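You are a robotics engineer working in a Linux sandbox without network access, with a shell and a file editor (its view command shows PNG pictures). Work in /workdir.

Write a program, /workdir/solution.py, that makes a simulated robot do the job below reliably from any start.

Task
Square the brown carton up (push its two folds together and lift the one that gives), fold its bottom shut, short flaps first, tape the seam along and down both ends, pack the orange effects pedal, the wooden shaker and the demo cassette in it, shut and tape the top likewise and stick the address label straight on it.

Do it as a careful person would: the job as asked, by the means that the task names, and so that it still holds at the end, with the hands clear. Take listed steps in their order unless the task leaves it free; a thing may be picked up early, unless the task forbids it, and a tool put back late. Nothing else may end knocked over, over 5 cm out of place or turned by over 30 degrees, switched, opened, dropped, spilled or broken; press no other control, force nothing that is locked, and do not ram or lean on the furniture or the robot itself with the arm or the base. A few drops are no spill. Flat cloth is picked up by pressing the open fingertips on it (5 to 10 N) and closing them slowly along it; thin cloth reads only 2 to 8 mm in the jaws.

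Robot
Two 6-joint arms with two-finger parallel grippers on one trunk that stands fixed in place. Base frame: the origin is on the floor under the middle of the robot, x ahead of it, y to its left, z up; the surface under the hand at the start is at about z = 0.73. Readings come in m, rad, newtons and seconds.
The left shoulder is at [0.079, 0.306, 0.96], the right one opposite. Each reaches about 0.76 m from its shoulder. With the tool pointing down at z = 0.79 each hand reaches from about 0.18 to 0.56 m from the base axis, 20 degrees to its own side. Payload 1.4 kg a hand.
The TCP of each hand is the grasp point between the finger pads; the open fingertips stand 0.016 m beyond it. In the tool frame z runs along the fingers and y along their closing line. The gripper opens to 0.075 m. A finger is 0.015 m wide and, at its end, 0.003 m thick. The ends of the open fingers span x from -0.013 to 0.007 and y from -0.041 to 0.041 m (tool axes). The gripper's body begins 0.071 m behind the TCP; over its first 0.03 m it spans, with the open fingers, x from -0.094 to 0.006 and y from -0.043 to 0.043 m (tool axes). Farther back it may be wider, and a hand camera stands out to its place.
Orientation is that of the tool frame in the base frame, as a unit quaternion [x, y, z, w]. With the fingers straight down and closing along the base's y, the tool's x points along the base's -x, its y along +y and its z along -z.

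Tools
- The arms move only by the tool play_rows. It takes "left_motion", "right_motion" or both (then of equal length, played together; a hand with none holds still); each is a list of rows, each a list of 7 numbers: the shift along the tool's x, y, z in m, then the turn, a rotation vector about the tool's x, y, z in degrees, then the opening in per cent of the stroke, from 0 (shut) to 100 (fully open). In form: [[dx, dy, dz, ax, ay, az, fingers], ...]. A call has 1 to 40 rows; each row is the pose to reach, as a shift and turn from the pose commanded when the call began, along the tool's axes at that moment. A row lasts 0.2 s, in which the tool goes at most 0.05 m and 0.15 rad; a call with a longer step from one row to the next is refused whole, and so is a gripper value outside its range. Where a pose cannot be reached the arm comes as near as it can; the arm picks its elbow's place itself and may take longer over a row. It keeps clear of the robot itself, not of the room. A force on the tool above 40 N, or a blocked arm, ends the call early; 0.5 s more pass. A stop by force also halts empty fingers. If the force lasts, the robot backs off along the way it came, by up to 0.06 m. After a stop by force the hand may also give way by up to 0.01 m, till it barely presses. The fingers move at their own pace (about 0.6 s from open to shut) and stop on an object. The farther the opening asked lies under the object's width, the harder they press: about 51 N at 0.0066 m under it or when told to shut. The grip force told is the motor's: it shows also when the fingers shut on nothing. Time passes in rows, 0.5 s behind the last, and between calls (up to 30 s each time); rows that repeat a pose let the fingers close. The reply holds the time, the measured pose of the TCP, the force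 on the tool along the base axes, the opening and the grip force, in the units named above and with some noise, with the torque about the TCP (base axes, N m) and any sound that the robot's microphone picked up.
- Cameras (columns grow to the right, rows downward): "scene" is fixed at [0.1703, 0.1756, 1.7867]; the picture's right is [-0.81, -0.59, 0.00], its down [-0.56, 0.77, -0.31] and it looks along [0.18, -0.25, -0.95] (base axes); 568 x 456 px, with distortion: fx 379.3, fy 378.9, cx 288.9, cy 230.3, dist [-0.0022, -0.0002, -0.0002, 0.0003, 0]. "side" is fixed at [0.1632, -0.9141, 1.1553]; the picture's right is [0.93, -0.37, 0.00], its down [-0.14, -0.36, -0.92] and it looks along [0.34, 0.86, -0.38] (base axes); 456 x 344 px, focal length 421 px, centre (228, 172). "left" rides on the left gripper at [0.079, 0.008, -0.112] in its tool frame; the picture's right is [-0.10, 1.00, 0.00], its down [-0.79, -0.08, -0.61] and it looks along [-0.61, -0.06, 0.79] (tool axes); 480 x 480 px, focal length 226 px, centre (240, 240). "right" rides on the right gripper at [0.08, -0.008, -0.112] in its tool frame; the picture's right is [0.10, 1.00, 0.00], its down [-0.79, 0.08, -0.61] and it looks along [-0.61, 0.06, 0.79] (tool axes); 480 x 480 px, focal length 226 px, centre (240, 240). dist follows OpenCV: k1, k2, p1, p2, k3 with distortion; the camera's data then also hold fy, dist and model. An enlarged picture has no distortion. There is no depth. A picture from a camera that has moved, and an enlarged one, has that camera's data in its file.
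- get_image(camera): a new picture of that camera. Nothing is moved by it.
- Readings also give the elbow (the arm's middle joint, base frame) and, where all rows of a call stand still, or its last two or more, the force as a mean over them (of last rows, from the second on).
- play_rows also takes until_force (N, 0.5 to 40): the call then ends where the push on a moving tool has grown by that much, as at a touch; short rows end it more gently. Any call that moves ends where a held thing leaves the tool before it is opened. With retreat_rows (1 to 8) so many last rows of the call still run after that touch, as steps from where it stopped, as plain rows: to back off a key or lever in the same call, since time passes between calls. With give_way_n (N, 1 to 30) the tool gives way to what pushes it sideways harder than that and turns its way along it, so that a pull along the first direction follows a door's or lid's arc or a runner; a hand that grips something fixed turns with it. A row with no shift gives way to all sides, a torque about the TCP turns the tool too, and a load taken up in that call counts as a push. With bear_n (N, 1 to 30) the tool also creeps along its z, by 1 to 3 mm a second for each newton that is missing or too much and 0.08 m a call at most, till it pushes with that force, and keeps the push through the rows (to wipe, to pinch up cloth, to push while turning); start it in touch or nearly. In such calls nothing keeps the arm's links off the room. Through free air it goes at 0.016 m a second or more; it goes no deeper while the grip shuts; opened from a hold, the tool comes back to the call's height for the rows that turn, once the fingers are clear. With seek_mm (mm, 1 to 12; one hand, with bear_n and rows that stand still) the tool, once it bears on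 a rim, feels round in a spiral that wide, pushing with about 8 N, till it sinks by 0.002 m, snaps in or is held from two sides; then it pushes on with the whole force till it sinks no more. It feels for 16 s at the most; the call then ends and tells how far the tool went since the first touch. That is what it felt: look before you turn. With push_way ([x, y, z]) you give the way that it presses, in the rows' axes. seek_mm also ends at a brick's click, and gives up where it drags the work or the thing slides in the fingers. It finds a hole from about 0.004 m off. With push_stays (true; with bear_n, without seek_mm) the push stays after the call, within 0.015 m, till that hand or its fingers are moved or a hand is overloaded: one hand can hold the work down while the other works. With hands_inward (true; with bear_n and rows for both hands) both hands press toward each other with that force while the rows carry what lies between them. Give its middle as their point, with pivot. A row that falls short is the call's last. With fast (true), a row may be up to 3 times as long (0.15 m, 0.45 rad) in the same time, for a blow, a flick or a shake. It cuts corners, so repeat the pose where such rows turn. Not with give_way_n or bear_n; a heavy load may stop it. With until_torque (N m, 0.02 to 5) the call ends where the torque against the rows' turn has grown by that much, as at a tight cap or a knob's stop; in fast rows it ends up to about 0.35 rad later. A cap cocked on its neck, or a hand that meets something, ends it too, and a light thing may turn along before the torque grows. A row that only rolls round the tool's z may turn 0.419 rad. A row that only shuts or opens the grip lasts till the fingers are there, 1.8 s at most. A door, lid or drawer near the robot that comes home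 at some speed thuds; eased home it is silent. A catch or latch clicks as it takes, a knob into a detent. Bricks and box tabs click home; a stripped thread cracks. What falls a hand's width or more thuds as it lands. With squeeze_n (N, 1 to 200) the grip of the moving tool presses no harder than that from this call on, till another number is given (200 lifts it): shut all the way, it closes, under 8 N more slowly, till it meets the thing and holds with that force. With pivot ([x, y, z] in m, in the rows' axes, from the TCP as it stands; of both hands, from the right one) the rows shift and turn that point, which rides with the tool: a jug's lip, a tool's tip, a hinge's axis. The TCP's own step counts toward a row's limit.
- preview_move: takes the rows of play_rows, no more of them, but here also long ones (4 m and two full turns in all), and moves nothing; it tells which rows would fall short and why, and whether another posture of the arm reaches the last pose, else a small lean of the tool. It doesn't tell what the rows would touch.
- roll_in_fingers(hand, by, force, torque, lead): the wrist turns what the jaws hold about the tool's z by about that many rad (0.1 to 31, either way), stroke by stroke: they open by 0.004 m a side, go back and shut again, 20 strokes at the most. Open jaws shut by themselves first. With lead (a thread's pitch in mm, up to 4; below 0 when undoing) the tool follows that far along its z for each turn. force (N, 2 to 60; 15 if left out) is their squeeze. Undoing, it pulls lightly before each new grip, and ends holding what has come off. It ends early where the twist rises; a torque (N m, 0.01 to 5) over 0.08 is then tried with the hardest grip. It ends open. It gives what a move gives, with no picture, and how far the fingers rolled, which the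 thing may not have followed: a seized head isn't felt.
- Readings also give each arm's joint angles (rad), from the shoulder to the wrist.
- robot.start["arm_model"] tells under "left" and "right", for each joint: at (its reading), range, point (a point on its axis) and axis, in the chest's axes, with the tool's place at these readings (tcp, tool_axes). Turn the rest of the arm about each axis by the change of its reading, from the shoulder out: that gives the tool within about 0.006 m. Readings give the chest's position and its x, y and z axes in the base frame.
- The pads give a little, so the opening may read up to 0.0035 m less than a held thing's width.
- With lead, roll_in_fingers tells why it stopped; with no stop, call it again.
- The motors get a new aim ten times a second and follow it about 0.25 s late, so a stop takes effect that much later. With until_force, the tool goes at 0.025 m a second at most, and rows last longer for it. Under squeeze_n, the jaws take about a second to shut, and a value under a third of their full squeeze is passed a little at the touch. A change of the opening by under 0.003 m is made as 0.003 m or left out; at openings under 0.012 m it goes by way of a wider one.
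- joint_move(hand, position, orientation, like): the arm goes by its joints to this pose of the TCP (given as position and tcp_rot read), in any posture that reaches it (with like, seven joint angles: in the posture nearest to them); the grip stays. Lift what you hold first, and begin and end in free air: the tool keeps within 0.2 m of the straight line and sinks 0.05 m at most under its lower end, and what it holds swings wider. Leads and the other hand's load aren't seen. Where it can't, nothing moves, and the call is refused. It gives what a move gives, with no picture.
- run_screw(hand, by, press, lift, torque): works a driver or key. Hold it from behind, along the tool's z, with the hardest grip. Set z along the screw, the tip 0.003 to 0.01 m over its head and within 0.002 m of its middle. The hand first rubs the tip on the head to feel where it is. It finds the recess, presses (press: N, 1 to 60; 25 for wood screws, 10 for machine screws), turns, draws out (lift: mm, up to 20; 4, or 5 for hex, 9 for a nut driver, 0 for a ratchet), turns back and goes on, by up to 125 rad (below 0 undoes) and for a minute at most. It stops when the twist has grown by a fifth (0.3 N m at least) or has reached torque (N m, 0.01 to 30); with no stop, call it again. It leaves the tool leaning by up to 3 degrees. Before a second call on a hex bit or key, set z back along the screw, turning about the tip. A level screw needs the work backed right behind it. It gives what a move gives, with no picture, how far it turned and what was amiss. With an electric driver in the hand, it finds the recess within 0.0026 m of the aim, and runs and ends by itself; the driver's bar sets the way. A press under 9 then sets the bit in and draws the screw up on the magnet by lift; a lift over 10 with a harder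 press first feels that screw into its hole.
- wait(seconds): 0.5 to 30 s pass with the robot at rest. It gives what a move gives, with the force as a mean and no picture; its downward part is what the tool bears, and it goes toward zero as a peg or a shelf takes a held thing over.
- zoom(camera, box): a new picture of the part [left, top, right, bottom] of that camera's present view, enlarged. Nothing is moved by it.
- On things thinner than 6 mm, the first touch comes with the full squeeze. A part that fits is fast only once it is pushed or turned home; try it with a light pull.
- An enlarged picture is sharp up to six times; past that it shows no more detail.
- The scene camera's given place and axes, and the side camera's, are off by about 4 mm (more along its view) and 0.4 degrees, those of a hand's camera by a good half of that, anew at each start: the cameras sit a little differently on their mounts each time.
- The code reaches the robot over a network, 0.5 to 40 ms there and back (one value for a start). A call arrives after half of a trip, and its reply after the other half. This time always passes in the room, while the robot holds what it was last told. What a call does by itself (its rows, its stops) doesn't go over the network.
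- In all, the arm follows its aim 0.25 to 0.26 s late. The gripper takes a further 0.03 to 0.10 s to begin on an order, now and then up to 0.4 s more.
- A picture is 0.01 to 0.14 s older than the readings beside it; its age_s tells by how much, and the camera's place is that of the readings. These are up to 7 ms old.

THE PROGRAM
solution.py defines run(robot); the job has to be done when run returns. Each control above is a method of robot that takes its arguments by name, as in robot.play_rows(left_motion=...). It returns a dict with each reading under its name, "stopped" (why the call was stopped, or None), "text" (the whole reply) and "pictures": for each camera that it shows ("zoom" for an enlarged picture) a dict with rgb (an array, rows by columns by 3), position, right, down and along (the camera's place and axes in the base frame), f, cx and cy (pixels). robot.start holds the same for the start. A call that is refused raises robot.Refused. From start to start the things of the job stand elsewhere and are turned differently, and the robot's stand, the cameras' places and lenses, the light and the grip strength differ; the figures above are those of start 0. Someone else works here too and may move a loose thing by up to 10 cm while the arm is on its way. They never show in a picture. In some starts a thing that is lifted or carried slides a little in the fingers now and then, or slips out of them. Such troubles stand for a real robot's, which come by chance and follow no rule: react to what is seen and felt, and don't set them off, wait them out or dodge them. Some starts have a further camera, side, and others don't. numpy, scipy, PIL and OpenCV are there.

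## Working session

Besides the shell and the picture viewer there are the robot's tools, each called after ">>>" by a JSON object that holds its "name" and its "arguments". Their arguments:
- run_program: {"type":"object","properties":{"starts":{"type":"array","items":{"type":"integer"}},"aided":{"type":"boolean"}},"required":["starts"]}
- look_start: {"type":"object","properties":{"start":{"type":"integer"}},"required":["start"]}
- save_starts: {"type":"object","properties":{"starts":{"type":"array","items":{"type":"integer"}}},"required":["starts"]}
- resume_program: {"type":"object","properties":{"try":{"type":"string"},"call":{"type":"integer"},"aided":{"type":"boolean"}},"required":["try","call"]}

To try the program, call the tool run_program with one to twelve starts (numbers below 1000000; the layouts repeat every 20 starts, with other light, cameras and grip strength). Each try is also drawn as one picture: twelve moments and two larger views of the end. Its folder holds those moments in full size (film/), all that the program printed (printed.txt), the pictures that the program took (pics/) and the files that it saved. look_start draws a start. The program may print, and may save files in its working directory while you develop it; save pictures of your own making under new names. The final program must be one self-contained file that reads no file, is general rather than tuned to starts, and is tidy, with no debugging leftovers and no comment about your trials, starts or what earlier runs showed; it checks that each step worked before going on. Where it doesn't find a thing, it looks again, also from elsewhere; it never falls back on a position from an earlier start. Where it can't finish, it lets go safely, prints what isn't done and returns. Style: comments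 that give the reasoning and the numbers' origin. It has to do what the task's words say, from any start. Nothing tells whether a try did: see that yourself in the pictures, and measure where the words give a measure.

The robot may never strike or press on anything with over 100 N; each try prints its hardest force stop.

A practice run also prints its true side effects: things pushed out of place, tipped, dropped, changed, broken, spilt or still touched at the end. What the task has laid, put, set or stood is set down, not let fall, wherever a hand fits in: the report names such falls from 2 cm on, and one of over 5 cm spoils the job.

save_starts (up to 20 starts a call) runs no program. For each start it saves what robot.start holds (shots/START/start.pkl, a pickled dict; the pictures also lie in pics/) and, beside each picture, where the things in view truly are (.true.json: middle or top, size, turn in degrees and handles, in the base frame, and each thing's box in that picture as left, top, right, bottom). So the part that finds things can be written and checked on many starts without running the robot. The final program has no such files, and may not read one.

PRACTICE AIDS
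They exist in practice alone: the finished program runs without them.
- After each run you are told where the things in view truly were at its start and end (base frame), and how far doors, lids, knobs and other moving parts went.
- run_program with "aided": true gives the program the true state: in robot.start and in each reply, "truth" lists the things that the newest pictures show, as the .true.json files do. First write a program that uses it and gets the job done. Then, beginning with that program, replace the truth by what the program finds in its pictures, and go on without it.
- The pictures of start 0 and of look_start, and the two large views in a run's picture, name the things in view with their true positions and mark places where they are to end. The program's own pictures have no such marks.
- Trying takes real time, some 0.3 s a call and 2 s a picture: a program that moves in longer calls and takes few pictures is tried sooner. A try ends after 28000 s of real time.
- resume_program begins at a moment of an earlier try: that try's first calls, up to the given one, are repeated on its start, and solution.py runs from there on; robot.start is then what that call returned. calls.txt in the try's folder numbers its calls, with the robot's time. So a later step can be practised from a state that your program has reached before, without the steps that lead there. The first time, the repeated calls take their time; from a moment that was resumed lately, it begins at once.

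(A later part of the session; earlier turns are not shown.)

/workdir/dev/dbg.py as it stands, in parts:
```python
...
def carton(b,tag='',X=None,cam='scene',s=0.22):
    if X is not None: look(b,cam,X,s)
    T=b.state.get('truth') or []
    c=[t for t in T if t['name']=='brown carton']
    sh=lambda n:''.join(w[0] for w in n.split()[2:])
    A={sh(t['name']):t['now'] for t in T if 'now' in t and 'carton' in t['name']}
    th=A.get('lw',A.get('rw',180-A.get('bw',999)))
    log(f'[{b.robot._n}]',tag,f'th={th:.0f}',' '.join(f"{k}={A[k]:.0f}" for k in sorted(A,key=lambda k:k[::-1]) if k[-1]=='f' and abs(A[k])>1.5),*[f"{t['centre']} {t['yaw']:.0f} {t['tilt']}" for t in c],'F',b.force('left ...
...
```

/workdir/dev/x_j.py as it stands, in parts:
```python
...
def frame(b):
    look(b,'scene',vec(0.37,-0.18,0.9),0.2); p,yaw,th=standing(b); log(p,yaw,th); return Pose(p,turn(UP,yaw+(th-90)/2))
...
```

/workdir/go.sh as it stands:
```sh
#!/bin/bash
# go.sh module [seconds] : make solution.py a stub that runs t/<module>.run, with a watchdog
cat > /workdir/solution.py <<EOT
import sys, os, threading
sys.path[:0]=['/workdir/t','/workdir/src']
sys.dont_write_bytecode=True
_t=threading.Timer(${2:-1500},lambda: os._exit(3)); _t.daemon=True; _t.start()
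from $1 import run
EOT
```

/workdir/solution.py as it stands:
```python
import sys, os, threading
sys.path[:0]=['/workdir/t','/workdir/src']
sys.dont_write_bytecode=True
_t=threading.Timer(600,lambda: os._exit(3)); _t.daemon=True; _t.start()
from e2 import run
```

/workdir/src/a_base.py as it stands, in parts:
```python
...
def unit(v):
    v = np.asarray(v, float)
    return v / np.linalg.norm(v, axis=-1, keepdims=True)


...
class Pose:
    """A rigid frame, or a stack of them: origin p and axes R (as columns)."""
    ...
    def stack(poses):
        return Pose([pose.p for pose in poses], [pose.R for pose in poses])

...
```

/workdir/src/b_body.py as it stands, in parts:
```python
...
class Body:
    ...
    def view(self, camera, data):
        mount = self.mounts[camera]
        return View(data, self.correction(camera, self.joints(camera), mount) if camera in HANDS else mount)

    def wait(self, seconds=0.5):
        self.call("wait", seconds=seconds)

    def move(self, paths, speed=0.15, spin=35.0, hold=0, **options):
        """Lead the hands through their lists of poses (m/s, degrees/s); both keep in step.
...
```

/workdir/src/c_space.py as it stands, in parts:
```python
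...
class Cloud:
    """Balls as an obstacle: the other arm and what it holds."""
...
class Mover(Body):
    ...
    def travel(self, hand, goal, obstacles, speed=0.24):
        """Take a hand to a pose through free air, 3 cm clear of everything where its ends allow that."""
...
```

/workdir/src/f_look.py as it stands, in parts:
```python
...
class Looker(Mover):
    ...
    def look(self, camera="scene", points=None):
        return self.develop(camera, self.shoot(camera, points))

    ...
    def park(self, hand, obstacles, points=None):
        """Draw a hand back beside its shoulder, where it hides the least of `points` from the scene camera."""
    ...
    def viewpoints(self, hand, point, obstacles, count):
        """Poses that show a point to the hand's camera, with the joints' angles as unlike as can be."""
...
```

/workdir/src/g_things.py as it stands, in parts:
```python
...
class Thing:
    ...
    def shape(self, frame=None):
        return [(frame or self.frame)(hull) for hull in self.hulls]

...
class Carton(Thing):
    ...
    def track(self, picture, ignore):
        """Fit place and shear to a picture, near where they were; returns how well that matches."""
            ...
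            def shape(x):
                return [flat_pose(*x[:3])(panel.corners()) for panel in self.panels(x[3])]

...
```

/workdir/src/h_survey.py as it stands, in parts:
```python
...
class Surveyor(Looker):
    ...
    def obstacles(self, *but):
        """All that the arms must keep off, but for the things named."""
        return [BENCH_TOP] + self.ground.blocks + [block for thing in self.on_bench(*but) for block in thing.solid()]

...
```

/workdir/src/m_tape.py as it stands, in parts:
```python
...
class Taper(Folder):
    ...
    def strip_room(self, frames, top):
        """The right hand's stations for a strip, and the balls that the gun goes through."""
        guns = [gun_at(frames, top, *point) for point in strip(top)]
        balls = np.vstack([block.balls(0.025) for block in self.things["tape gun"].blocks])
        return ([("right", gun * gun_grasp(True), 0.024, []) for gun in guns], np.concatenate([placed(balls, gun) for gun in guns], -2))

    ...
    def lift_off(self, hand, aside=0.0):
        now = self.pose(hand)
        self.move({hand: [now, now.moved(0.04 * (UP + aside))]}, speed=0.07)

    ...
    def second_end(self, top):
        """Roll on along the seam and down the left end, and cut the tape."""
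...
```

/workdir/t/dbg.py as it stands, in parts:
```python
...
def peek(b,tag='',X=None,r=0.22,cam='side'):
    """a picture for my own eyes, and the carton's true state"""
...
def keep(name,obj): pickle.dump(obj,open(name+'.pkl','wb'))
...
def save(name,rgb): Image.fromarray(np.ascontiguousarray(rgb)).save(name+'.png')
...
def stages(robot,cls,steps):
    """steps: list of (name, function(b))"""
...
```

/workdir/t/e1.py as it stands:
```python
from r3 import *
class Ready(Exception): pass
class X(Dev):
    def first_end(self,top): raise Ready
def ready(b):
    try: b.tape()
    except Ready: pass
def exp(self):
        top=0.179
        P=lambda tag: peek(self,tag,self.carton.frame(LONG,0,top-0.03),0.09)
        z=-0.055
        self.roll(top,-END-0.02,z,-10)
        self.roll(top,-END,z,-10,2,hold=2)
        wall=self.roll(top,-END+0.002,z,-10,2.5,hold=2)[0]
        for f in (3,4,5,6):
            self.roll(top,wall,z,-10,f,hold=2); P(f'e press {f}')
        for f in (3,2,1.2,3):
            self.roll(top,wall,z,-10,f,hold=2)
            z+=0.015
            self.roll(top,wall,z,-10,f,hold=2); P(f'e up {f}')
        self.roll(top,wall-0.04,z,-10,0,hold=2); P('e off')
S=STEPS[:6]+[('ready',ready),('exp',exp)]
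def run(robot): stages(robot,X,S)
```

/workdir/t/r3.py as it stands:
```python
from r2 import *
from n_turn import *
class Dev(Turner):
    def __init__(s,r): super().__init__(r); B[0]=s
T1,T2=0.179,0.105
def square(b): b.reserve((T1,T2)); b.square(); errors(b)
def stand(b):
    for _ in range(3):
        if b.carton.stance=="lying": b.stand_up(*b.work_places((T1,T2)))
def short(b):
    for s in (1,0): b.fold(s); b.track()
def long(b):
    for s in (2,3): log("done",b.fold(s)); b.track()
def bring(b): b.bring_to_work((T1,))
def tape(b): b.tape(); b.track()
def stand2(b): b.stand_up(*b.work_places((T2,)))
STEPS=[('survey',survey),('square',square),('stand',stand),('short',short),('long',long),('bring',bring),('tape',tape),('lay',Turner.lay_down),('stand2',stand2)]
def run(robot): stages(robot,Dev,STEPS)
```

```bash
cd /workdir; cat src/c_space.py src/d_sight.py src/e_sizes.py
```

```text
from b_body import *

TIP = 0.016  # the fingertips stand this far beyond the TCP
CUBE = np.array(list(itertools.product((-1.0, 1.0), repeat=3)))


def tipped(point, R):
    """The TCP pose that puts the fingertips' end at `point`."""
    return Pose(point - TIP * R[..., 2], R)


def by_tip(point, along, camera_side):
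    return tipped(point, aim(along, camera_side))


def hand_balls(opening):
    """The gripper as balls (x, y, z, radius) in the tool frame, for an opening in m. The fingertips come first."""
    balls = []
    # A finger is a wedge: flat on the camera's side, widening toward -x, thickening outward.
    for back, width, thick in ((0.003, 0.010, 0.003), (0.012, 0.020, 0.005), (0.024, 0.031, 0.007),
                               (0.038, 0.043, 0.013), (0.052, 0.056, 0.020), (0.066, 0.078, 0.026),
                               (0.082, 0.102, 0.030)):
        r = thick / 2
        balls += [(x, side * (opening / 2 + r), TIP - back, r) for side in (-1, 1)
                  for x in np.linspace(0.007 - r, 0.007 - width + r, 2 if back < 0.02 else 4)]
    balls += [(x, y, -0.088, 0.014) for x in (-0.007, -0.032, -0.057, -0.082) for y in (-0.03, 0.03)]
    balls += [(x, 0, -0.088, 0.014) for x in (-0.007, -0.044, -0.082)]
    balls += [(-0.08, 0, -0.11, 0.016)] + [(-0.044, 0, z, 0.031) for z in (-0.115, -0.14, -0.166)]
    balls += [(x, 0, -0.127, 0.010) for x in (0.0, 0.02, 0.04, 0.06)] + [(0.085, 0, -0.126, 0.022)]
    return np.array(balls)


# The robot keeps its hands off its own body by a coarser shape. These balls were fitted to what preview_move refuses.
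GUARD = np.array([(-0.027, 0, -0.038, 0.087), (-0.037, 0, -0.065, 0.096), (0.088, 0, -0.122, 0.041)])


def sized(points, radii):
    return np.concatenate([points, np.broadcast_to(np.asarray(radii, float)[..., None], points.shape[:-1] + (1,))], -1)


def placed(balls, pose):
    return sized(pose(balls[:, :3]), balls[:, 3])


def arm_balls(arm, q, carried):
    """Balls in the base frame: first those `carried` in the tool frame, then the arm's links."""
    pose, points, _ = arm.chain(q)
    shoulder, elbow, pitch, yaw = (points[..., i, :] for i in (1, 2, 3, 4))
    wrist = pose(arm.wrist)
    motor = unit(yaw - wrist)  # the wrist yaw motor sits beside the hand, on its axis
    links = [(elbow + (pitch - elbow) * s, 0.045 - 0.008 * s) for s in np.linspace(0, 1, 7)]
    links += [(shoulder + (elbow - shoulder) * s, 0.04) for s in (0.5, 0.75)]
    links += [(wrist + motor * 0.055, 0.036), ((wrist + pitch) / 2 + motor * 0.045, 0.034)]
    links = sized(np.stack([p for p, _ in links], -2), [r for _, r in links])
    return np.concatenate([placed(carried, pose), links], -2)


def guard_balls(arm, command):
    """An arm as the robot takes it when it keeps the two apart: as commanded, fingers open, links 14 mm thicker."""
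    balls = arm_balls(arm, arm.solve(command)[0], hand_balls(0.075)[np.r_[0:48:3, 48:68]])
    balls[..., -11:, 3] += 0.014
    return balls


class Block:
    """A box that stands for a thing the arms must keep off."""

    def __init__(self, name, frame, size):
        self.name, self.frame, self.half = name, frame, np.array(size, float) / 2

    def distance(self, points):
        d = np.abs((points - self.frame.p) @ self.frame.R) - self.half
        outside = np.maximum(d, 0)
        return np.sqrt(dot(outside, outside)) + np.minimum(d.max(-1), 0)

    def corners(self):
        return self.frame(CUBE * self.half)

    def within(self, parent, name=None):
        """This block, given in the frame `parent`, in the frame that `parent` is given in."""
        return Block(name or self.name, parent * self.frame, 2 * self.half)

    def balls(self, radius):
        """The box's shell as balls of this radius, in the parent frame."""
        inner = np.maximum(self.half - 0.8 * radius, 0)
        axes = [np.linspace(-h, h, int(np.ceil(h / radius * 1.2)) + 1) for h in inner]
        points = xyz(*grid(*axes))
        return sized(self.frame(points[(np.abs(points) >= inner - 1e-9).any(-1)]), radius)


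def span(xs, ys, zs, name=""):
    """The block between these limits."""
    limits = np.array([xs, ys, zs], float)
    return Block(name, Pose(limits.mean(1)), np.ptp(limits, axis=1))


class Cloud:
    """Balls as an obstacle: the other arm and what it holds."""

    def __init__(self, name, balls):
        radii = np.ceil(balls[:, 3] / 0.004 - 0.25) * 0.004  # a few sizes, each with its search tree
        self.name, self.trees = name, [(KDTree(balls[radii == radius, :3]), radius) for radius in np.unique(radii)]

    def distance(self, points):
        return np.min([tree.query(points)[0] - radius for tree, radius in self.trees], 0)


def gaps(balls, obstacles):
    """Each ball's gap to the nearest obstacle, up to 0.1 m."""
    least = np.full(balls.shape[:-1], 0.1)
    flat = balls.reshape(-1, 4)
    low, high = flat[:, :3].min(0), flat[:, :3].max(0)
    for thing in obstacles:
        if thing.distance((low + high) / 2) < np.linalg.norm(high - low) / 2 + 0.1:
            least = np.minimum(least, thing.distance(balls[..., :3]) - balls[..., 3])
    return least


def clearance(balls, obstacles):
    return gaps(balls, obstacles).min(-1)


def orientations(most=70, step=10, rolls=24):
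    """A grid of tool axes that lean up to `most` degrees from straight down."""
    leans = [turn(heading(azimuth), lean) for lean in np.arange(0, most + 1, step)
             for azimuth in np.linspace(0, 360, max(1, round(360 * sin(lean) / step)), endpoint=False)]
    upright = aim(-UP, heading(np.arange(rolls) * 360 / rolls))
    return (np.array(leans)[:, None] @ upright).reshape(-1, 3, 3)


def smoothest(options, weight=0.25):
    """One of the (poses, scores) for each station, such that the worst score is high and the turns are small."""
    cost, back = None, []
    for k, (poses, scores) in enumerate(options):
        own = np.exp(-4 * scores)
        if k:
            before = options[k - 1][0].R.reshape(-1, 9)
            angle = np.arccos(np.clip((poses.R.reshape(-1, 9) @ before.T - 1) / 2, -1, 1))
            total = cost + weight * angle ** 2 * (1 + (angle / 0.6) ** 4)
            back.append(total.argmin(1))
            own = own + total.min(1)
        cost = own
    chosen = [int(cost.argmin())]
    for table in reversed(back):
        chosen.insert(0, int(table[chosen[0]]))
    return [o[0][i] for o, i in zip(options, chosen)], min(o[1][i] for o, i in zip(options, chosen))


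def find_way(start, goal, free, low, high, rng):
    """A list of joint angles from start to goal with `free` straight moves between them (two growing trees)."""
    if free(start, goal):
        return [start, goal]
    trees = [([start], [None]), ([goal], [None])]
    for k in range(600):
        (nodes, parents), (others, _) = trees[k % 2], trees[1 - k % 2]
        middle = start + (goal - start) * rng.random()
        target = np.clip(middle + rng.normal(size=6) * vec(0.6, 0.6, 0.6, 0.6, 0.5, 0.6) * (0.5 + k / 200), low, high)
        near = int(np.linalg.norm(np.array(nodes) - target, axis=1).argmin())
        step = target - nodes[near]
        new = nodes[near] + step * min(1, 0.6 / np.linalg.norm(step))
        if not free(nodes[near], new):
            continue
        nodes.append(new)
        parents.append(near)
        meet = int(np.linalg.norm(np.array(others) - new, axis=1).argmin())
        if free(new, others[meet]):
            halves = []
            for (points, links), i in zip(trees, (len(nodes) - 1, meet)[::1 - 2 * (k % 2)]):
                halves.append([])
                while i is not None:
                    halves[-1].append(points[i])
                    i = links[i]
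            way = halves[0][::-1] + halves[1]
            short = [way[0]]
            while len(way) > 1:
                way = way[next(i for i in range(len(way) - 1, 0, -1) if i == 1 or free(way[0], way[i])):]
                short.append(way[0])
            return short
    return None


class Mover(Body):
    """A body that knows what stands around it and plans its moves."""

    def __init__(self, robot):
        super().__init__(robot)
        self.load = {h: np.zeros((0, 4)) for h in HANDS}  # what each hand holds, as balls in the tool frame
        self.rng = np.random.default_rng(0)
        x, z = self.arm["left"].base[[0, 2]]
        # The plate that carries the arms, the mast between them and the arms' pedestals.
        self.trunk = [Block("plate", Pose((x - 0.045, 0, z - 0.07)), (0.23, 0.76, 0.03)),
                      Block("mast", Pose((x - 0.09, 0, z + 0.4)), (0.12, 0.12, 0.9))]
        self.trunk += [Block("pedestal", Pose(self.arm[h].base - 0.02 * UP), (0.08, 0.08, 0.12)) for h in HANDS]
        self.core = [span((-0.2, x + 0.078), (-0.4, 0.4), (0, z - 0.117))]  # what GUARD has to stay off
        self.core += [Block("pedestal", Pose(self.arm[h].base - 0.02 * UP), (0.055, 0.055, 0.09)) for h in HANDS]

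    def carried(self, hand, opening=None):
        opening = self.grip[hand] if opening is None else opening
        return np.vstack([hand_balls(opening), self.load[hand]])

    def other(self, hand):
        """The other arm as an obstacle."""
        h = HANDS[hand == "left"]
        return Cloud(h + " arm", np.vstack([arm_balls(self.arm[h], self.joints(h), self.carried(h))[20:],
                                            guard_balls(self.arm[h], self.cmd[h])]))

    def ease(self, hand, poses, far, near=(), opening=None):
        """How well poses suit the arm: 1 with 0.35 rad to every joint's stop and 3 cm of room, 0 at the limit.

        What the fingers work on is `near`: to that, the gap need only grow with the distance from their tips.
        """
        q, margin = self.arm[hand].solve(poses)
        balls = arm_balls(self.arm[hand], q, self.carried(hand, opening))
        room = np.minimum(clearance(balls, list(far) + self.trunk), clearance(placed(GUARD, poses), self.core)) / 0.03
        back = np.linalg.norm(balls[..., 8:, :3] - poses(0, 0, TIP)[..., None, :], axis=-1)
        close = (gaps(balls[..., 8:, :], near) / np.minimum(0.3 * back, 0.025)).min(-1)
        return np.minimum(np.minimum(room, close), margin / 0.35)

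    def options(self, hand, poses, far, near=(), opening=None, liking=0.0):
        """The reachable ones of these poses and their scores, for `smoothest`."""
        reach = self.arm[hand].solve(poses)[1]
        keep = reach >= min(0.05, np.sort(reach)[-min(8, len(reach))])
        return poses[keep], np.minimum(self.ease(hand, poses[keep], far, near, opening), 1.2) + (liking + 0 * reach)[keep]

    def travel(self, hand, goal, obstacles, speed=0.24):
        """Take a hand to a pose through free air, 3 cm clear of everything where its ends allow that."""
        arm, carried = self.arm[hand], self.carried(hand, max(self.width(hand), self.grip[hand]))
        obstacles = list(obstacles) + self.trunk + [self.other(hand)]
        (start, _), (end, margin) = arm.solve(self.cmd[hand]), arm.solve(goal)
        if margin < -0.02:
            raise Failed(f"the {hand} arm does not reach its goal")

        def room(q):
            return np.minimum(clearance(arm_balls(arm, q, carried), obstacles),
                              clearance(placed(GUARD, arm.chain(q)[0]), self.core) + 0.015)

        ends = np.array([start, end])
        tight = room(ends)

        def between(a, b, step):
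            return np.linspace(a, b, int(np.abs(b - a).max() / step) + 2)

        for wanted in (0.03, 0.015):
            def free(a, b):
                q = between(a, b, 0.05)
                away = np.abs(q[:, None] - ends).max(-1)
                need = np.minimum((tight - 0.003 + 0.06 * away).min(-1), wanted)
                return (room(q) >= need).all()

            way = find_way(start, end, free, arm.low + 0.05, arm.high - 0.05, self.rng)
            if way:
                break
        else:
            raise Failed(f"no free way for the {hand} arm")
        fine = arm.chain(np.vstack([between(a, b, 0.01)[1:] for a, b in zip(way, way[1:])]))[0]
        poses = [self.cmd[hand]]
        for k in range(1, len(fine.p)):
            far, angle = poses[-1].gap(fine[k])
            if far > 0.2 * speed or angle > 0.14:
                poses.append(fine[k - 1])
        self.glide({hand: poses[1:] + [goal]}, speed=0.25, spin=42)
from c_space import *

# Colours as (log R/G, log B/G) less those of the green bench top, which takes out each camera's cast.
TINTS = {"bench": (0, 0), "grey": (0.2, 0.12), "card": (0.41, -0.18), "wood": (0.54, -0.33), "tape": (0.66, -0.76),
         "orange": (0.87, -1.25), "red": (1.25, -0.03), "blue": (-0.5, 0.28), "yellow": (0.33, -0.58)}
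COLD = ("bench", "grey", "blue")


def log_colour(rgb):
    logs = np.log(cv2.GaussianBlur(rgb.astype(np.float32), (0, 0), 0.8) + 4)
    return logs[..., [0, 2]] - logs[..., 1:2], logs[..., 1]


def bench_tint(rgb):
    """The bench's colour in a picture of bench and card: where both of them are frequent."""
    tint = log_colour(rgb)[0].reshape(-1, 2)
    bins = np.arange(-0.5, 0.11, 0.01)
    counts = [ndimage.gaussian_filter(np.histogram2d(*(tint - TINTS[name]).T, bins=[bins, bins])[0], 2)
              for name in ("bench", "card")]
    return bins[list(np.unravel_index((counts[0] * counts[1]).argmax(), counts[0].shape))] + 0.005


def silhouette(view, hulls, scale=1):
    """The picture's mask of a union of convex bodies."""
    mask = np.zeros((scale * view.size[::-1]).astype(int), np.uint8)
    pixels = np.clip(((view.pixel(np.concatenate(hulls)) + 0.5) * scale - 0.5) * 16, -1e5, 1e5).round().astype(np.int32)
    first = 0
    for hull in hulls:
        cv2.fillConvexPoly(mask, cv2.convexHull(pixels[first:first + len(hull)]), 1, shift=4)
        first += len(hull)
    return mask


def robot_hulls(arm, q, opening):
    """An arm as convex bodies with 4 mm to spare: two fingers, the gripper's parts, the links."""
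    own = hand_balls(opening)
    balls, finger = arm_balls(arm, q, own), np.arange(48)
    parts = [finger[own[finger, 1] < 0], finger[own[finger, 1] > 0], np.r_[48:60], np.r_[60:63], np.r_[63:68],
             np.r_[68:75], np.r_[68, 75, 76], np.r_[62, 74, 77, 78]]
    rays = unit(np.vstack([CUBE, np.eye(3), -np.eye(3)]))
    return [(balls[part, None, :3] + (1.1 * balls[part, None, 3:] + 0.004) * rays).reshape(-1, 3) for part in parts]


class Picture:
    """A view with its colours sorted out. `hidden` marks what the robot itself covers."""

    def __init__(self, view, bench, hidden):
        self.view, self.hidden = view, hidden > 0
        tint, self.light = log_colour(view.rgb)
        self.far = {name: np.linalg.norm(tint - bench - colour, axis=-1) for name, colour in TINTS.items()}
        bench = self.light[self.far["bench"] < 0.1]
        self.light -= np.median(bench if len(bench) else self.light)
        # Under a grey level of 12 the colour is noise; from 30 on it is sound.
        # What is grey and darker than the bench may be a part of the robot, and so tells nothing.
        murky = (self.far["grey"] < 0.17) & (self.light < -0.3)
        self.trust = np.clip((view.rgb[..., 1] - 12.0) / 18, 0, 1) * ~self.hidden * ~murky

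    def evidence(self, *names):
        """From 1 where a pixel has one of these colours to -1 where it has another; 0 where it can't be told."""
        if names == ("white",):
            # Paper is 0.45 to 0.8 lighter than the bench in log terms; other grey things here are darker than it.
            return np.minimum(self.evidence("grey"), np.clip((self.light - 0.1) * 5, -1, 1)) * ~self.hidden
        own = np.min([self.far[name] for name in names], 0)
        other = np.min([far for name, far in self.far.items() if name not in names], 0)
        evidence = np.clip(2 * (other - own) / (other + own), -1, 1) * self.trust
        if names[0] not in COLD:
            # Shade and sheen turn one warm colour into another, so those speak only weakly against each other.
            evidence[(evidence < 0) & (other < np.min([self.far[name] for name in COLD], 0))] *= 0.15
        return evidence.astype(np.float32)


def covered(view, evidence, hulls):
    return float(np.vdot(evidence, silhouette(view, hulls).astype(np.float32)))


def best_fit(score, start, steps, rounds=3):
    """The parameters near `start` with the highest score; `steps` are their likely errors."""
    x, steps = np.array(start, float), np.array(steps, float)
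    for size in 0.35 ** np.arange(rounds):
        simplex = np.vstack([0 * x, np.eye(len(x))]) - 1 / (len(x) + 1)
        simplex[0] = 0
        found = optimize.minimize(lambda d: -score(x + d * steps * size), 0 * x, method="Nelder-Mead",
                                  options=dict(initial_simplex=simplex, xatol=0.06, fatol=1e9, maxfev=60 * len(x)))
        x = x + found.x * steps * size
    return x


def agreement(view, evidence, hulls):
    """How well a shape matches, from 0 to 1: it has the colour inside its outline and lacks it just outside.

    A shape with less than half of its outline in sight matches the less for it.
    """
    inside = silhouette(view, hulls)
    width = int(np.clip(np.sqrt(inside.sum()) / 15, 1, 8))
    near, far = (cv2.dilate(inside, np.ones((2 * k + 1,) * 2, np.uint8)) for k in (1, 1 + width))
    inner, outer = evidence[inside > 0], evidence[far > near]
    whole = cv2.convexHull(view.pixel(np.concatenate(hulls)).astype(np.float32))
    share = np.count_nonzero(outer) / (cv2.arcLength(whole, True) * width + 1)
    within, without = (np.maximum(part, 0).sum() / (np.abs(part).sum() + 1) for part in (inner, outer))
    return float(within - without) * min(1.0, share / 0.5)


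def blobs(mask, least):
    """The pixels (column, row) of each patch of at least so many, the largest first."""
    count, labels, stats, _ = cv2.connectedComponentsWithStats(mask.astype(np.uint8))
    order = sorted(range(1, count), key=lambda i: -stats[i, cv2.CC_STAT_AREA])
    return [np.argwhere(labels == i)[:, ::-1] for i in order if stats[i, cv2.CC_STAT_AREA] >= least]
from d_sight import *

# The carton, measured on pictures of it: half the distance between its walls' mid-planes, the card's thickness.
LONG, SHORT, CARD = 0.1067, 0.0767, 0.0033
# Half the height of the walls: to the hinges of the long flaps, and to those of the short ones. The flaps' length.
RIM, LOW_RIM, FLAP = 0.051, 0.047, 0.0755

# The flat carton in the frame of its lowest wall (x from fold to fold, y toward its top flaps): four walls with flaps.
FLAT = [span(xs, (-half, half), zs).corners()
        for (x0, x1), rim, inset, zs in (((-0.105, 0.105), RIM, 0.002, (0, 0.0033)),
                                         ((0.105, 0.255), LOW_RIM, 0.004, (0.001, 0.0065)),
                                         ((-0.105, 0.045), LOW_RIM, 0.004, (0.0045, 0.009)),
                                         ((0.045, 0.255), RIM, 0.002, (0.009, 0.0123)))
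        for xs, half in (((x0, x1), rim), ((x0 + inset, x1 - inset), rim + FLAP))]
```

```bash
cd /workdir; cat src/g_things.py src/h_survey.py
```

```text
from f_look import *


def disc(x, y, radius, z0, z1):
    rim = vec(x, y, 0) + radius * heading(np.arange(0, 360, 15))
    return np.vstack([rim + z0 * UP, rim + z1 * UP])


def upright(length, width, height):
    return span((-length / 2, length / 2), (-width / 2, width / 2), (0, height))


def place_of(frame):
    return np.r_[frame.p[:2], bearing(frame.R[:, 0])]


class Thing:
    """A rigid thing, known by its colours and its shape. Its frame has z up and lies on the bench.

    The first colour is its own mark; the others are further ones, or what its edges blur into.
    `hulls` are the convex parts that have these colours, `blocks` all that it fills.
    """

    def __init__(self, name, colours, hulls, blocks):
        self.name, self.colours, self.hulls, self.blocks = name, colours, hulls, blocks
        self.frame = None

    def shape(self, frame=None):
        return [(frame or self.frame)(hull) for hull in self.hulls]

    def solid(self, frame=None):
        return [block.within(frame or self.frame, self.name) for block in self.blocks]

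    def middle(self):
        return np.vstack(self.shape()).mean(0)

    def evidence(self, picture, ignore):
        """Evidence of the thing's colours, with its print and knobs filled in and the `ignore` hulls left out."""
        evidence = picture.evidence(*self.colours)
        if ignore:
            evidence = evidence * (silhouette(picture.view, ignore) == 0)
        inside = ndimage.binary_fill_holes(evidence > 0) & (picture.evidence("bench") <= 0)
        return np.where(inside, np.abs(evidence), evidence)

    def fit(self, pictures, guess, ignore=(), steps=(0.012, 0.012, 10), rounds=3):
        """The best place near `guess` (x, y, degrees), and how well it matches in the best picture."""
        maps = [self.evidence(picture, ignore) for picture in pictures]

        def score(place):
            shape = self.shape(flat_pose(*place))
            return sum(covered(picture.view, evidence, shape) for picture, evidence in zip(pictures, maps))

        place = best_fit(score, guess, steps, rounds)
        shape = self.shape(flat_pose(*place))
        return place, max(agreement(picture.view, evidence, shape) for picture, evidence in zip(pictures, maps))

    def candidates(self, picture, allowed, ignore=()):
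        """(place, match) wherever the picture may show the thing, the best first; allowed(point) limits the search."""
        view, evidence, found = picture.view, self.evidence(picture, ignore), []
        middle, mark = np.vstack(self.hulls).mean(0), picture.evidence(self.colours[0]) > 0
        for pixels in blobs(ndimage.binary_opening(evidence > 0), 12)[:25]:
            point = view.hit(pixels.mean(0), BENCH + middle[2])
            if not allowed(point) or mark[pixels[:, 1], pixels[:, 0]].mean() < 0.08:
                continue
            places = [np.r_[(point - turn(UP, angle) @ middle)[:2], angle] for angle in range(0, 360, 20)]
            shapes = [self.shape(flat_pose(*place)) for place in places]
            if 0.2 < len(pixels) / (silhouette(view, shapes[0]).sum() + 1) < 4:
                best = places[int(np.argmax([covered(view, evidence, shape) for shape in shapes]))]
                found.append(self.fit([picture], best, ignore, rounds=2))
        return sorted(found, key=lambda pair: -pair[1])

    def hints(self, picture, allowed, ignore=()):
        """Points where a coarse picture has specks of the thing's own colour, the largest first."""
        mark = (picture.evidence(self.colours[0]) > 0) & (self.evidence(picture, ignore) != 0)
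        points = [picture.view.hit(pixels.mean(0), BENCH + 0.03) for pixels in blobs(ndimage.binary_dilation(mark, iterations=2), 30)]
        return [point for point in points if allowed(point)]


class Flap:
    """A flap of the standing carton: the middle of its hinge, its wall's outward normal, the hinge's direction."""

    def __init__(self, hinge, out):
        self.hinge, self.out, self.along = hinge, out, np.cross(UP, out)

    def direction(self, angle):
        """From the hinge to the free edge, with the flap folded inward by this angle."""
        return np.multiply.outer(cos(angle), UP) - np.multiply.outer(sin(angle), self.out)

    def normal(self, angle):
        return self.direction(angle - 90)

    def point(self, angle, radius, off=0.0):
        return self.hinge + radius * self.direction(angle) + off * self.normal(angle)


class Carton(Thing):
    """The carton: flat, lying on a long wall with its open end toward the robot, or standing with that end up.

    Its frame has x along the long walls, to the right. It lies under the lower wall's middle, or the standing
    carton's. The sides are 0 and 1 (short; left and right) and 2 and 3 (long; lower or near, and upper or far).
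    """

    def __init__(self):
        super().__init__("carton", ("card",), FLAT, [])
        # The angle between the walls, those of the flaps at the end being worked on, and the other end's state.
        self.reshape(stance="flat", shear=88.0, flaps=np.zeros(4), sealed=False)

    def depth(self):
        """From the middle of the walls to the end that isn't being worked on."""
        return RIM + (CARD / 2 if self.sealed else FLAP)

    def panels(self, shear=None, flaps=None):
        """In the carton's frame: the four walls, the four flaps, and those of the other end."""
        shear, flaps = self.shear if shear is None else shear, self.flaps if flaps is None else flaps
        across, tube = heading(shear), Pose(self.depth() * UP)
        if self.stance != "standing":
            tube = Pose((SHORT * across[0], 0, SHORT * across[1] + CARD / 2), turn(vec(1, 0, 0), 90))
        sides = [(s * vec(LONG, 0, 0), s * across, SHORT, LOW_RIM, 0.071) for s in (-1, 1)]
        sides += [(s * SHORT * across, -s * vec(1, 0, 0), LONG, RIM, 0.103) for s in (-1, 1)]
        walls, ends = [], ([], [])
        for (middle, along, half, rim, flap_half), angle in zip(sides, flaps):
            out = np.cross(along, UP)
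            walls.append(Block("wall", tube * Pose(middle, np.column_stack([out, along, UP])), (CARD, 2 * half, 2 * rim)))
            for end, way, bend in zip(ends, (UP, -UP), (angle, 90.0 * self.sealed)):
                line = way * cos(bend) - out * sin(bend)
                frame = Pose(middle + rim * way + FLAP / 2 * line, np.column_stack([np.cross(along, line), along, line]))
                end.append(Block("flap", tube * frame, (CARD, 2 * flap_half, FLAP)))
        return walls + ends[0] + ends[1]

    def reshape(self, **state):
        self.__dict__.update(state)
        self.hulls = FLAT if self.stance == "flat" else [panel.corners() for panel in self.panels()]
        points = np.vstack(self.hulls)
        self.blocks = [span(*np.column_stack([points.min(0), points.max(0)]))]

    def parts(self, which=range(8), **state):
        """Some of the panels, in the base frame."""
        panels = self.panels(**state)
        return [panels[k].within(self.frame) for k in which]

    def body(self):
        """The standing carton up to its rim."""
        return upright(2 * LONG + CARD, 2 * SHORT + CARD, self.depth() + RIM + CARD / 2).within(self.frame, "carton")

    def flap(self, side, frame=None):
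        wall = self.panels()[side].within(frame or self.frame)
        return Flap(wall.frame(0, 0, wall.half[2]), wall.frame.R[:, 0])

    def track(self, picture, ignore):
        """Fit place and shear to a picture, near where they were; returns how well that matches."""
        if self.stance == "flat":
            place, match = self.fit([picture], place_of(self.frame), ignore)
        else:
            evidence = self.evidence(picture, ignore)

            def shape(x):
                return [flat_pose(*x[:3])(panel.corners()) for panel in self.panels(x[3])]

            x = best_fit(lambda x: covered(picture.view, evidence, shape(x)), np.r_[place_of(self.frame), self.shear],
                         (0.02, 0.02, 8, 8 * (not self.sealed)), 4)
            place, match = x[:3], agreement(picture.view, evidence, shape(x))
            if match > 0.8:
                self.reshape(shear=x[3])
        if match > 0.8:
            self.frame = flat_pose(*place)
        return match

    def guesses(self, picture, stances, allowed, ignore):
        """(match, a carton) for each of these stances on each large patch of card in a picture."""
        view, evidence = picture.view, self.evidence(picture, ignore)
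        patches = [pixels for pixels in blobs(ndimage.binary_opening(evidence > 0, iterations=2), 2000)
                   if allowed(view.hit(pixels.mean(0), BENCH + 0.08))]
        for pixels, stance in itertools.product(patches[:2], stances):
            other = copy.copy(self)
            other.reshape(stance=stance, shear=85.0)
            middle = np.vstack(other.hulls).mean(0)
            point = view.hit(pixels.mean(0), BENCH + middle[2])
            frames = [flat_pose(*(point - turn(UP, angle) @ middle)[:2], angle) for angle in range(-165, 0, 15)]
            other.frame = max(frames, key=lambda frame: covered(view, evidence, other.shape(frame)))
            yield other.track(picture, ignore), other


def the_things():
    """The things of the job, with their sizes as measured on pictures. The long side of each is its x."""
    pedal = Thing("effects pedal", ("orange", "tape", "yellow"), [upright(0.092, 0.039, 0.031).corners()], [upright(0.092, 0.04, 0.039)])
    bar = np.array([(x, 0.0185 * cos(a), 0.018 + 0.0185 * sin(a)) for x in (-0.05, 0.05) for a in range(0, 360, 15)])
    bar[:, 1:] = np.clip((bar[:, 1:] - (0, 0.018)) * 1.13, -0.018, 0.018) + (0, 0.018)  # a square with round corners
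    shaker = Thing("shaker", ("wood", "card"), [bar], [upright(0.1, 0.036, 0.036)])
    box = upright(0.109, 0.017, 0.07)
    cassette = Thing("cassette", ("blue", "yellow"), [box.corners()], [box])
    # The tape gun lies on its side, its handle toward -x and its roller at the far end.
    handle = span((-0.153, -0.023), (-0.029, -0.005), (0.013, 0.045))
    gun = Thing("tape gun", ("red", "tape", "orange"), [disc(0.036, 0.009, 0.054, 0.005, 0.053), handle.corners()],
                [handle, span((-0.018, 0.09), (-0.045, 0.063), (0, 0.058)), span((0.09, 0.155), (-0.065, -0.005), (0, 0.058))])
    # The label lies on its feeder, 75 mm high, and stands out 23 mm over the front (toward -x).
    sheet = span((-0.057, 0.057), (-0.038, 0.038), (0.0745, 0.0755))
    label = Thing("label", ("white",), [sheet.corners()], [span((-0.034, 0.086), (-0.06, 0.06), (0, 0.075)), sheet])
    return {thing.name: thing for thing in (Carton(), pedal, cassette, gun, label, shaker)}


class Ground:
    """The bench seen from above on a 5 mm grid: its extent, and what else stands on it."""

    STEP = 0.005

    def __init__(self, picture, known):
        xs, ys = np.meshgrid(np.arange(0, 1, self.STEP), np.arange(-0.9, 0.7, self.STEP), indexing="ij")
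        self.points = np.stack([xs, ys, 0 * xs + BENCH], -1)
        pixels = picture.view.pixel(self.points).astype(np.float32)

        def from_above(mask):
            return cv2.remap(mask.astype(np.uint8), pixels[..., 0], pixels[..., 1], cv2.INTER_NEAREST) > 0

        green = ndimage.binary_opening(from_above(picture.evidence("bench") > 0), iterations=2)
        patches = blobs(green, 400)
        self.rim = cv2.convexHull(np.vstack([self.at(patch) for patch in patches]))[:, 0].astype(float)
        mine = cv2.dilate(silhouette(picture.view, known), np.ones((7, 7), np.uint8)) if known else 0
        unknown = ~green & from_above(~picture.hidden & (mine == 0)) & (self.depth(self.points) > 0.01)
        white = ndimage.binary_closing(from_above(picture.evidence("white") > 0) & unknown, iterations=3)
        self.blocks = [self.sign(self.at(patch)) for patch in blobs(ndimage.binary_opening(white, iterations=2), 500)]
        for patch in blobs(ndimage.binary_opening(unknown & ~ndimage.binary_fill_holes(white), iterations=1), 20):
            (x, y), size, angle = cv2.minAreaRect(self.at(patch))
            if len(patch) < 6000 and not any(block.distance(vec(x, y, BENCH)) < 0.1 for block in self.blocks if block.name == "sign"):
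                # The parts of other jobs are low: none of those within reach is over 6 cm.
                self.blocks.append(upright(size[0] + self.STEP, size[1] + self.STEP, 0.06).within(flat_pose(x, y, angle), "part"))

    def at(self, patch):
        return self.points[patch[:, 1], patch[:, 0], :2].astype(np.float32)

    @staticmethod
    def sign(points):
        """An instruction sheet that stands on its longest edge facing the robot: 0.3 m high, leaning back 30 degrees."""
        rim = cv2.approxPolyDP(cv2.convexHull(points), 0.012, True)[:, 0].astype(float)
        sides = np.roll(rim, -1, 0) - rim
        k = int(np.argmax(-sides[:, 1]))
        frame = flat_pose(*(rim[k] + sides[k] / 2), bearing(sides[k]) + 90)
        width = np.linalg.norm(sides[k]) / 2 + 0.01
        return span((0, 0.15), (-width, width), (-0.05, 0.31)).within(frame * Pose(R=turn(vec(0, 1, 0), 30)), "sign")

    def depth(self, points):
        """How far points lie inside the bench's rim."""
        sides = unit(np.roll(self.rim, -1, 0) - self.rim)
        inward = np.stack([-sides[:, 1], sides[:, 0]], -1)
        return (points[..., :2] @ inward.T - dot(self.rim, inward)).min(-1)
from g_things import *

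BENCH_TOP = span((0.0, 1.2), (-1.0, 1.0), (BENCH - 0.3, BENCH), "bench")
# Before the things are known, the arms keep above all that may lie on the bench.
UNKNOWN = span((0.0, 1.2), (-1.0, 1.0), (BENCH - 0.3, BENCH + 0.09), "low things")
# The part of the bench on which the job's things may lie.
WORK_AREA = np.array([(x, y, BENCH) for x in np.linspace(0.25, 0.65, 6) for y in np.linspace(-0.55, 0.25, 11)])


def around(point, radius):
    return point + radius * heading(np.arange(0, 360, 45))


class Surveyor(Looker):
    """A robot that finds the job's things and keeps track of them."""

    def __init__(self, robot):
        super().__init__(robot)
        self.things = the_things()
        self.carton = self.things["carton"]
        self.ground = Ground(self.develop("scene", self.lens["scene"]), [])

    def on_bench(self, *but):
        return [thing for thing in self.things.values() if thing.frame is not None and thing not in but]

    def obstacles(self, *but):
        """All that the arms must keep off, but for the things named."""
        return [BENCH_TOP] + self.ground.blocks + [block for thing in self.on_bench(*but) for block in thing.solid()]

    def possible(self, point):
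        """Whether one of the job's things can be at this point: on the bench, within reach, not in a sign."""
        signs = [block for block in self.ground.blocks if block.name == "sign"]
        reach = min(np.linalg.norm(point - arm.base) for arm in self.arm.values())
        return self.ground.depth(point) > -0.02 and reach < 0.78 and point[1] < 0.35 and clearance(sized(point, 0)[None], signs) > 0

    def search(self, thing, obstacles):
        """Find a thing with the scene camera: where it was, where its colour shows, and then all over the bench."""
        others = [hull for other in self.on_bench(thing) for hull in other.shape()]
        radius = 0.07 + np.ptp(np.vstack(thing.hulls), axis=0).max() / 2

        def spots():
            if thing.frame is not None:
                self.clear_view(np.vstack(thing.shape()), obstacles)
                yield thing.middle()
            self.clear_view(WORK_AREA, obstacles)
            yield from thing.hints(self.look(), self.possible, others)[:10]
            yield from (vec(x, y, BENCH) for x in (0.22, 0.37, 0.52, 0.67) for y in np.arange(-0.55, 0.3, 0.16))

        for spot in spots():
            found = thing.candidates(self.look("scene", around(spot, radius)), self.possible, others)
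            if found and found[0][1] > 0.5:
                close = self.look("scene", np.vstack(thing.shape(flat_pose(*found[0][0]))))
                place, match = thing.fit([close], found[0][0], others, (0.005, 0.005, 4))
                if match > 0.65:
                    thing.frame = flat_pose(*place)
                    return True
        return False

    def search_by_hand(self, thing, obstacles):
        """Look for a thing with the hands' cameras, which see behind what hides it from the scene camera."""
        others = [hull for other in self.on_bench(thing) for hull in other.shape()]
        spots = [] if thing.frame is None else [thing.middle()]
        for spot in spots + [vec(0.4, y, BENCH) for y in (-0.15, 0.1, -0.4)]:
            hand = HANDS[int(spot[1] < -0.05)]
            for pose in self.viewpoints(hand, spot, obstacles + [UNKNOWN], 3):
                self.travel(hand, pose, obstacles + [UNKNOWN])
                self.wait()
                picture = self.look(hand)
                found = thing.candidates(picture, self.possible, others)
                if found and found[0][1] > 0.6:
                    thing.frame = flat_pose(*thing.fit([picture], found[0][0], others, (0.005, 0.005, 4))[0])
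                    return True
            self.park(hand, obstacles + [UNKNOWN])
        return False

    def find(self, thing, obstacles=None):
        obstacles = self.obstacles() if obstacles is None else obstacles
        if not (self.search(thing, obstacles) or self.search_by_hand(thing, obstacles)):
            raise Failed(f"the {thing.name} is not to be seen")
        # Carton and label look the same when turned half round; the one lies with x to the right, the other with x ahead.
        if thing is self.carton and thing.frame.R[1, 0] > 0 or thing.name == "label" and thing.frame.R[0, 0] < 0:
            thing.frame = thing.frame.turned(UP, 180, thing.middle())

    def track(self, *stances):
        """Look where the carton has got to. If it isn't as expected, it may also be in one of these other stances."""
        carton = self.carton
        others = [hull for other in self.on_bench(carton) for hull in other.shape()]

        def close_look():
            self.clear_view(np.vstack([np.vstack(carton.shape())[::3], carton.middle()]), self.obstacles())
            points = np.vstack([around(corner, 0.04) for corner in carton.solid()[0].corners()])
            return carton.track(self.look("scene", points), others)

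        if close_look() > 0.93:
            return
        self.clear_view(WORK_AREA, self.obstacles())
        wide = self.look("scene", around(carton.middle(), 0.38))
        guesses = list(carton.guesses(wide, (carton.stance,) + stances, self.possible, others))
        if guesses:
            carton.__dict__.update(max(guesses, key=lambda guess: guess[0])[1].__dict__)
        if close_look() < 0.82:
            raise Failed("the carton does not lie or stand as it should")

    def survey(self):
        """Calibrate arms and cameras on the flat carton, then find everything."""
        flat = self.carton
        for h in HANDS:
            self.park(h, [UNKNOWN] + self.ground.blocks, WORK_AREA)
        self.move({h: [0.0] for h in HANDS})
        self.ground = Ground(self.look(), [])
        rough = [UNKNOWN] + self.ground.blocks
        for _ in range(3):
            self.find(flat, rough)
            before, shots = flat.frame, []
            for h in HANDS:
                for pose in self.viewpoints(h, flat.middle(), rough, 6):
                    self.travel(h, pose, rough)
                    self.wait()
                    shots.append((h, self.joints(h), self.look(h)))
                self.park(h, rough, WORK_AREA)
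            self.find(flat, rough)
            if before.gap(flat.frame)[0] > 0.004:
                continue  # someone has moved it in between
            shots.append(("scene", None, self.look("scene", np.vstack(flat.shape()))))
            told = {h: self.read[h].chain(self.arm[h].solve(self.cmd[h])[0])[0] for h in HANDS}
            place, share = self.calibrate(place_of(flat.frame), shots)
            self.cmd = {h: self.correction(h, self.read[h].solve(told[h])[0]) * told[h] for h in HANDS}
            if share > 0.5:
                break
        else:
            raise Failed("the cameras could not be calibrated")
        flat.frame = flat_pose(*place)
        for thing in list(self.things.values())[1:]:
            self.find(thing, rough)
        self.clear_view(WORK_AREA, rough)
        self.ground = Ground(self.look(), [block.corners() for thing in self.on_bench() for block in thing.solid()])
```

```bash
cd /workdir; cat > t/e3.py <<'E'
from e1 import *
def exp(self):
        top=0.179; carton=self.carton
        stations, swept = self.strip_room(Pose.stack([carton.frame]), top)
        rest=self.last_seen
        Dev.first_end(self,top)
        self.lift_off("left", -0.5 * carton.frame.R[:, 0])
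        self.move({"left": [0.0]})
        self.park("left", self.obstacles() + [Cloud("gun", swept[0])])
        self.second_end(top)
        self.lift_off("left")
        self.park("left", self.obstacles(), np.vstack(carton.shape()))
        self.put("right", rest)
        self.track()
        peek(self,'scene',carton.frame(0,0,top),0.16,'scene')
        peek(self,'side',carton.frame(0,0,top),0.16)
        for h,s in (('left',-1),('right',1)):
            X=carton.frame(s*LONG,0,top-0.03)
            poses=self.viewpoints(h,X,self.obstacles(),12)
            P=max(poses,key=lambda P: s*unit((P*CAMERA[h]).p-X)@carton.frame.R[:,0])
            self.travel(h,P,self.obstacles()); self.wait()
            p=self.look(h); save('leg_'+h,p.view.rgb); keep('leg_'+h,(p,carton.frame))
            self.park(h,self.obstacles(),np.vstack(carton.shape()))
S=STEPS[:6]+[('ready',ready),('tape',exp)]
def run(robot): stages(robot,X,S)
E
./go.sh e3 900
```

```text
(no output)
```

>>> {"name": "resume_program", "arguments": {"try": "080_start5", "call": 261, "aided": true}}

```text
start 5: the program ran to its end; ended at 511 s after 59 calls; force stops 0; side effects: none; picture: runs/082_start5/film.png
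truly, at the start (base frame, m): brown carton middle [0.475, -0.085, 0.732], turned -90.0 degrees; orange effects pedal middle [0.336, 0.144, 0.749], turned 178.0 degrees; brown carton inside top [0.43, -0.085, 0.808], turned -90.0 degrees; wooden shaker middle [0.465, 0.149, 0.748], turned -112.0 degrees; demo cassette middle [0.665, -0.16, 0.765], turned -88.0 degrees; address label middle [0.6, 0.155, 0.805], turned -90.0 degrees; woofer middle [0.415, 0.465, 0.759], turned -90.0 degrees; brass thumb nut middle [0.395, 0.563, 0.737], turned -90.0 degrees; brown carton front bottom flap middle [0.386, -0.085, 0.732], turned to 0.0 degrees (shut 90.0, open 0.0); brown carton left bottom flap middle [0.39, -0.055, 0.738], turned to 0.0 degrees (shut 90.0, open 0.0); brown carton back bottom flap middle [0.386, -0.235, 0.741], turned to 0.0 degrees (shut 90.0, open 0.0); woofer ring middle [0.415, 0.345, 0.735], turned -90.0 degrees; brown carton right bottom flap middle [0.39, -0.265, 0.734], turned to -0.0 degrees (shut 90.0, open 0.0); brown carton left wall middle [0.475, -0.055, 0.738], turned to 2.0 degrees (shut 90.0, open 0.0); brown carton back wall middle [0.475, -0.235, 0.741], turned to 178.0 degrees (shut 90.0, open 0.0); brown carton right wall middle [0.475, -0.265, 0.734], turned to 2.0 degrees (shut 90.0, open 0.0)
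truly, at the end (base frame, m): brown carton middle [0.371, -0.201, 0.856], turned -58.0 degrees; orange effects pedal middle [0.336, 0.144, 0.749], turned 178.0 degrees; brown carton inside top [0.436, -0.161, 0.901], turned -58.0 degrees; wooden shaker middle [0.465, 0.149, 0.748], turned -112.0 degrees; demo cassette middle [0.665, -0.16, 0.765], turned -88.0 degrees; address label middle [0.6, 0.155, 0.805], turned -90.0 degrees; brown carton front bottom flap middle [0.404, -0.181, 0.907], turned to 90.2 degrees (shut 90.0, open 0.0); woofer ring middle [0.415, 0.345, 0.735], turned -90.0 degrees; brown carton right bottom flap middle [0.474, -0.22, 0.903], turned to 90.0 degrees (shut 90.0, open 0.0); brown carton left bottom flap middle [0.4, -0.104, 0.903], turned to 90.0 degrees (shut 90.0, open 0.0); brown carton back bottom flap middle [0.471, -0.143, 0.907], turned to 90.3 degrees (shut 90.0, open 0.0); woofer middle [0.415, 0.465, 0.759], turned -90.0 degrees; brown carton right wall middle [0.494, -0.253, 0.856], turned to 88.5 degrees (shut 90.0, open 0.0); brown carton front top flap middle [0.372, -0.201, 0.768], turned to 1.5 degrees (shut 90.0, open 0.0); brown carton left wall middle [0.381, -0.071, 0.856], turned to 88.5 degrees (shut 90.0, open 0.0); grey baffle middle [0.59, 0.338, 0.741], turned 0.0 degrees
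truly, parts that move: brown carton front bottom flap turns from 90 (shut) to 0 (open) degrees: 0 at the start, 0 to 90.3 on the way, 90.2 at the end; brown carton left bottom flap turns from 90 (shut) to 0 (open) degrees: 0 at the start, 0 to 90 on the way, 90 at the end; brown carton back bottom flap turns from 90 (shut) to 0 (open) degrees: 0 at the start, 0 to 90.3 on the way, 90.3 at the end; brown carton right bottom flap turns from 90 (shut) to 0 (open) degrees: -0 at the start, -0 to 90 on the way, 90 at the end; brown carton left wall turns from 90 (shut) to 0 (open) degrees: 2 at the start, 2 to 88.5 on the way, 88.5 at the end; brown carton back wall turns from 90 (shut) to 0 (open) degrees: 178 at the start, 91.5 to 178 on the way, 91.5 at the end; brown carton right wall turns from 90 (shut) to 0 (open) degrees: 2 at the start, 2 to 88.5 on the way, 88.5 at the end; brown carton left top flap turns from 90 (shut) to 0 (open) degrees: -0 at the start, -0 to -0 on the way, -0 at the end
```

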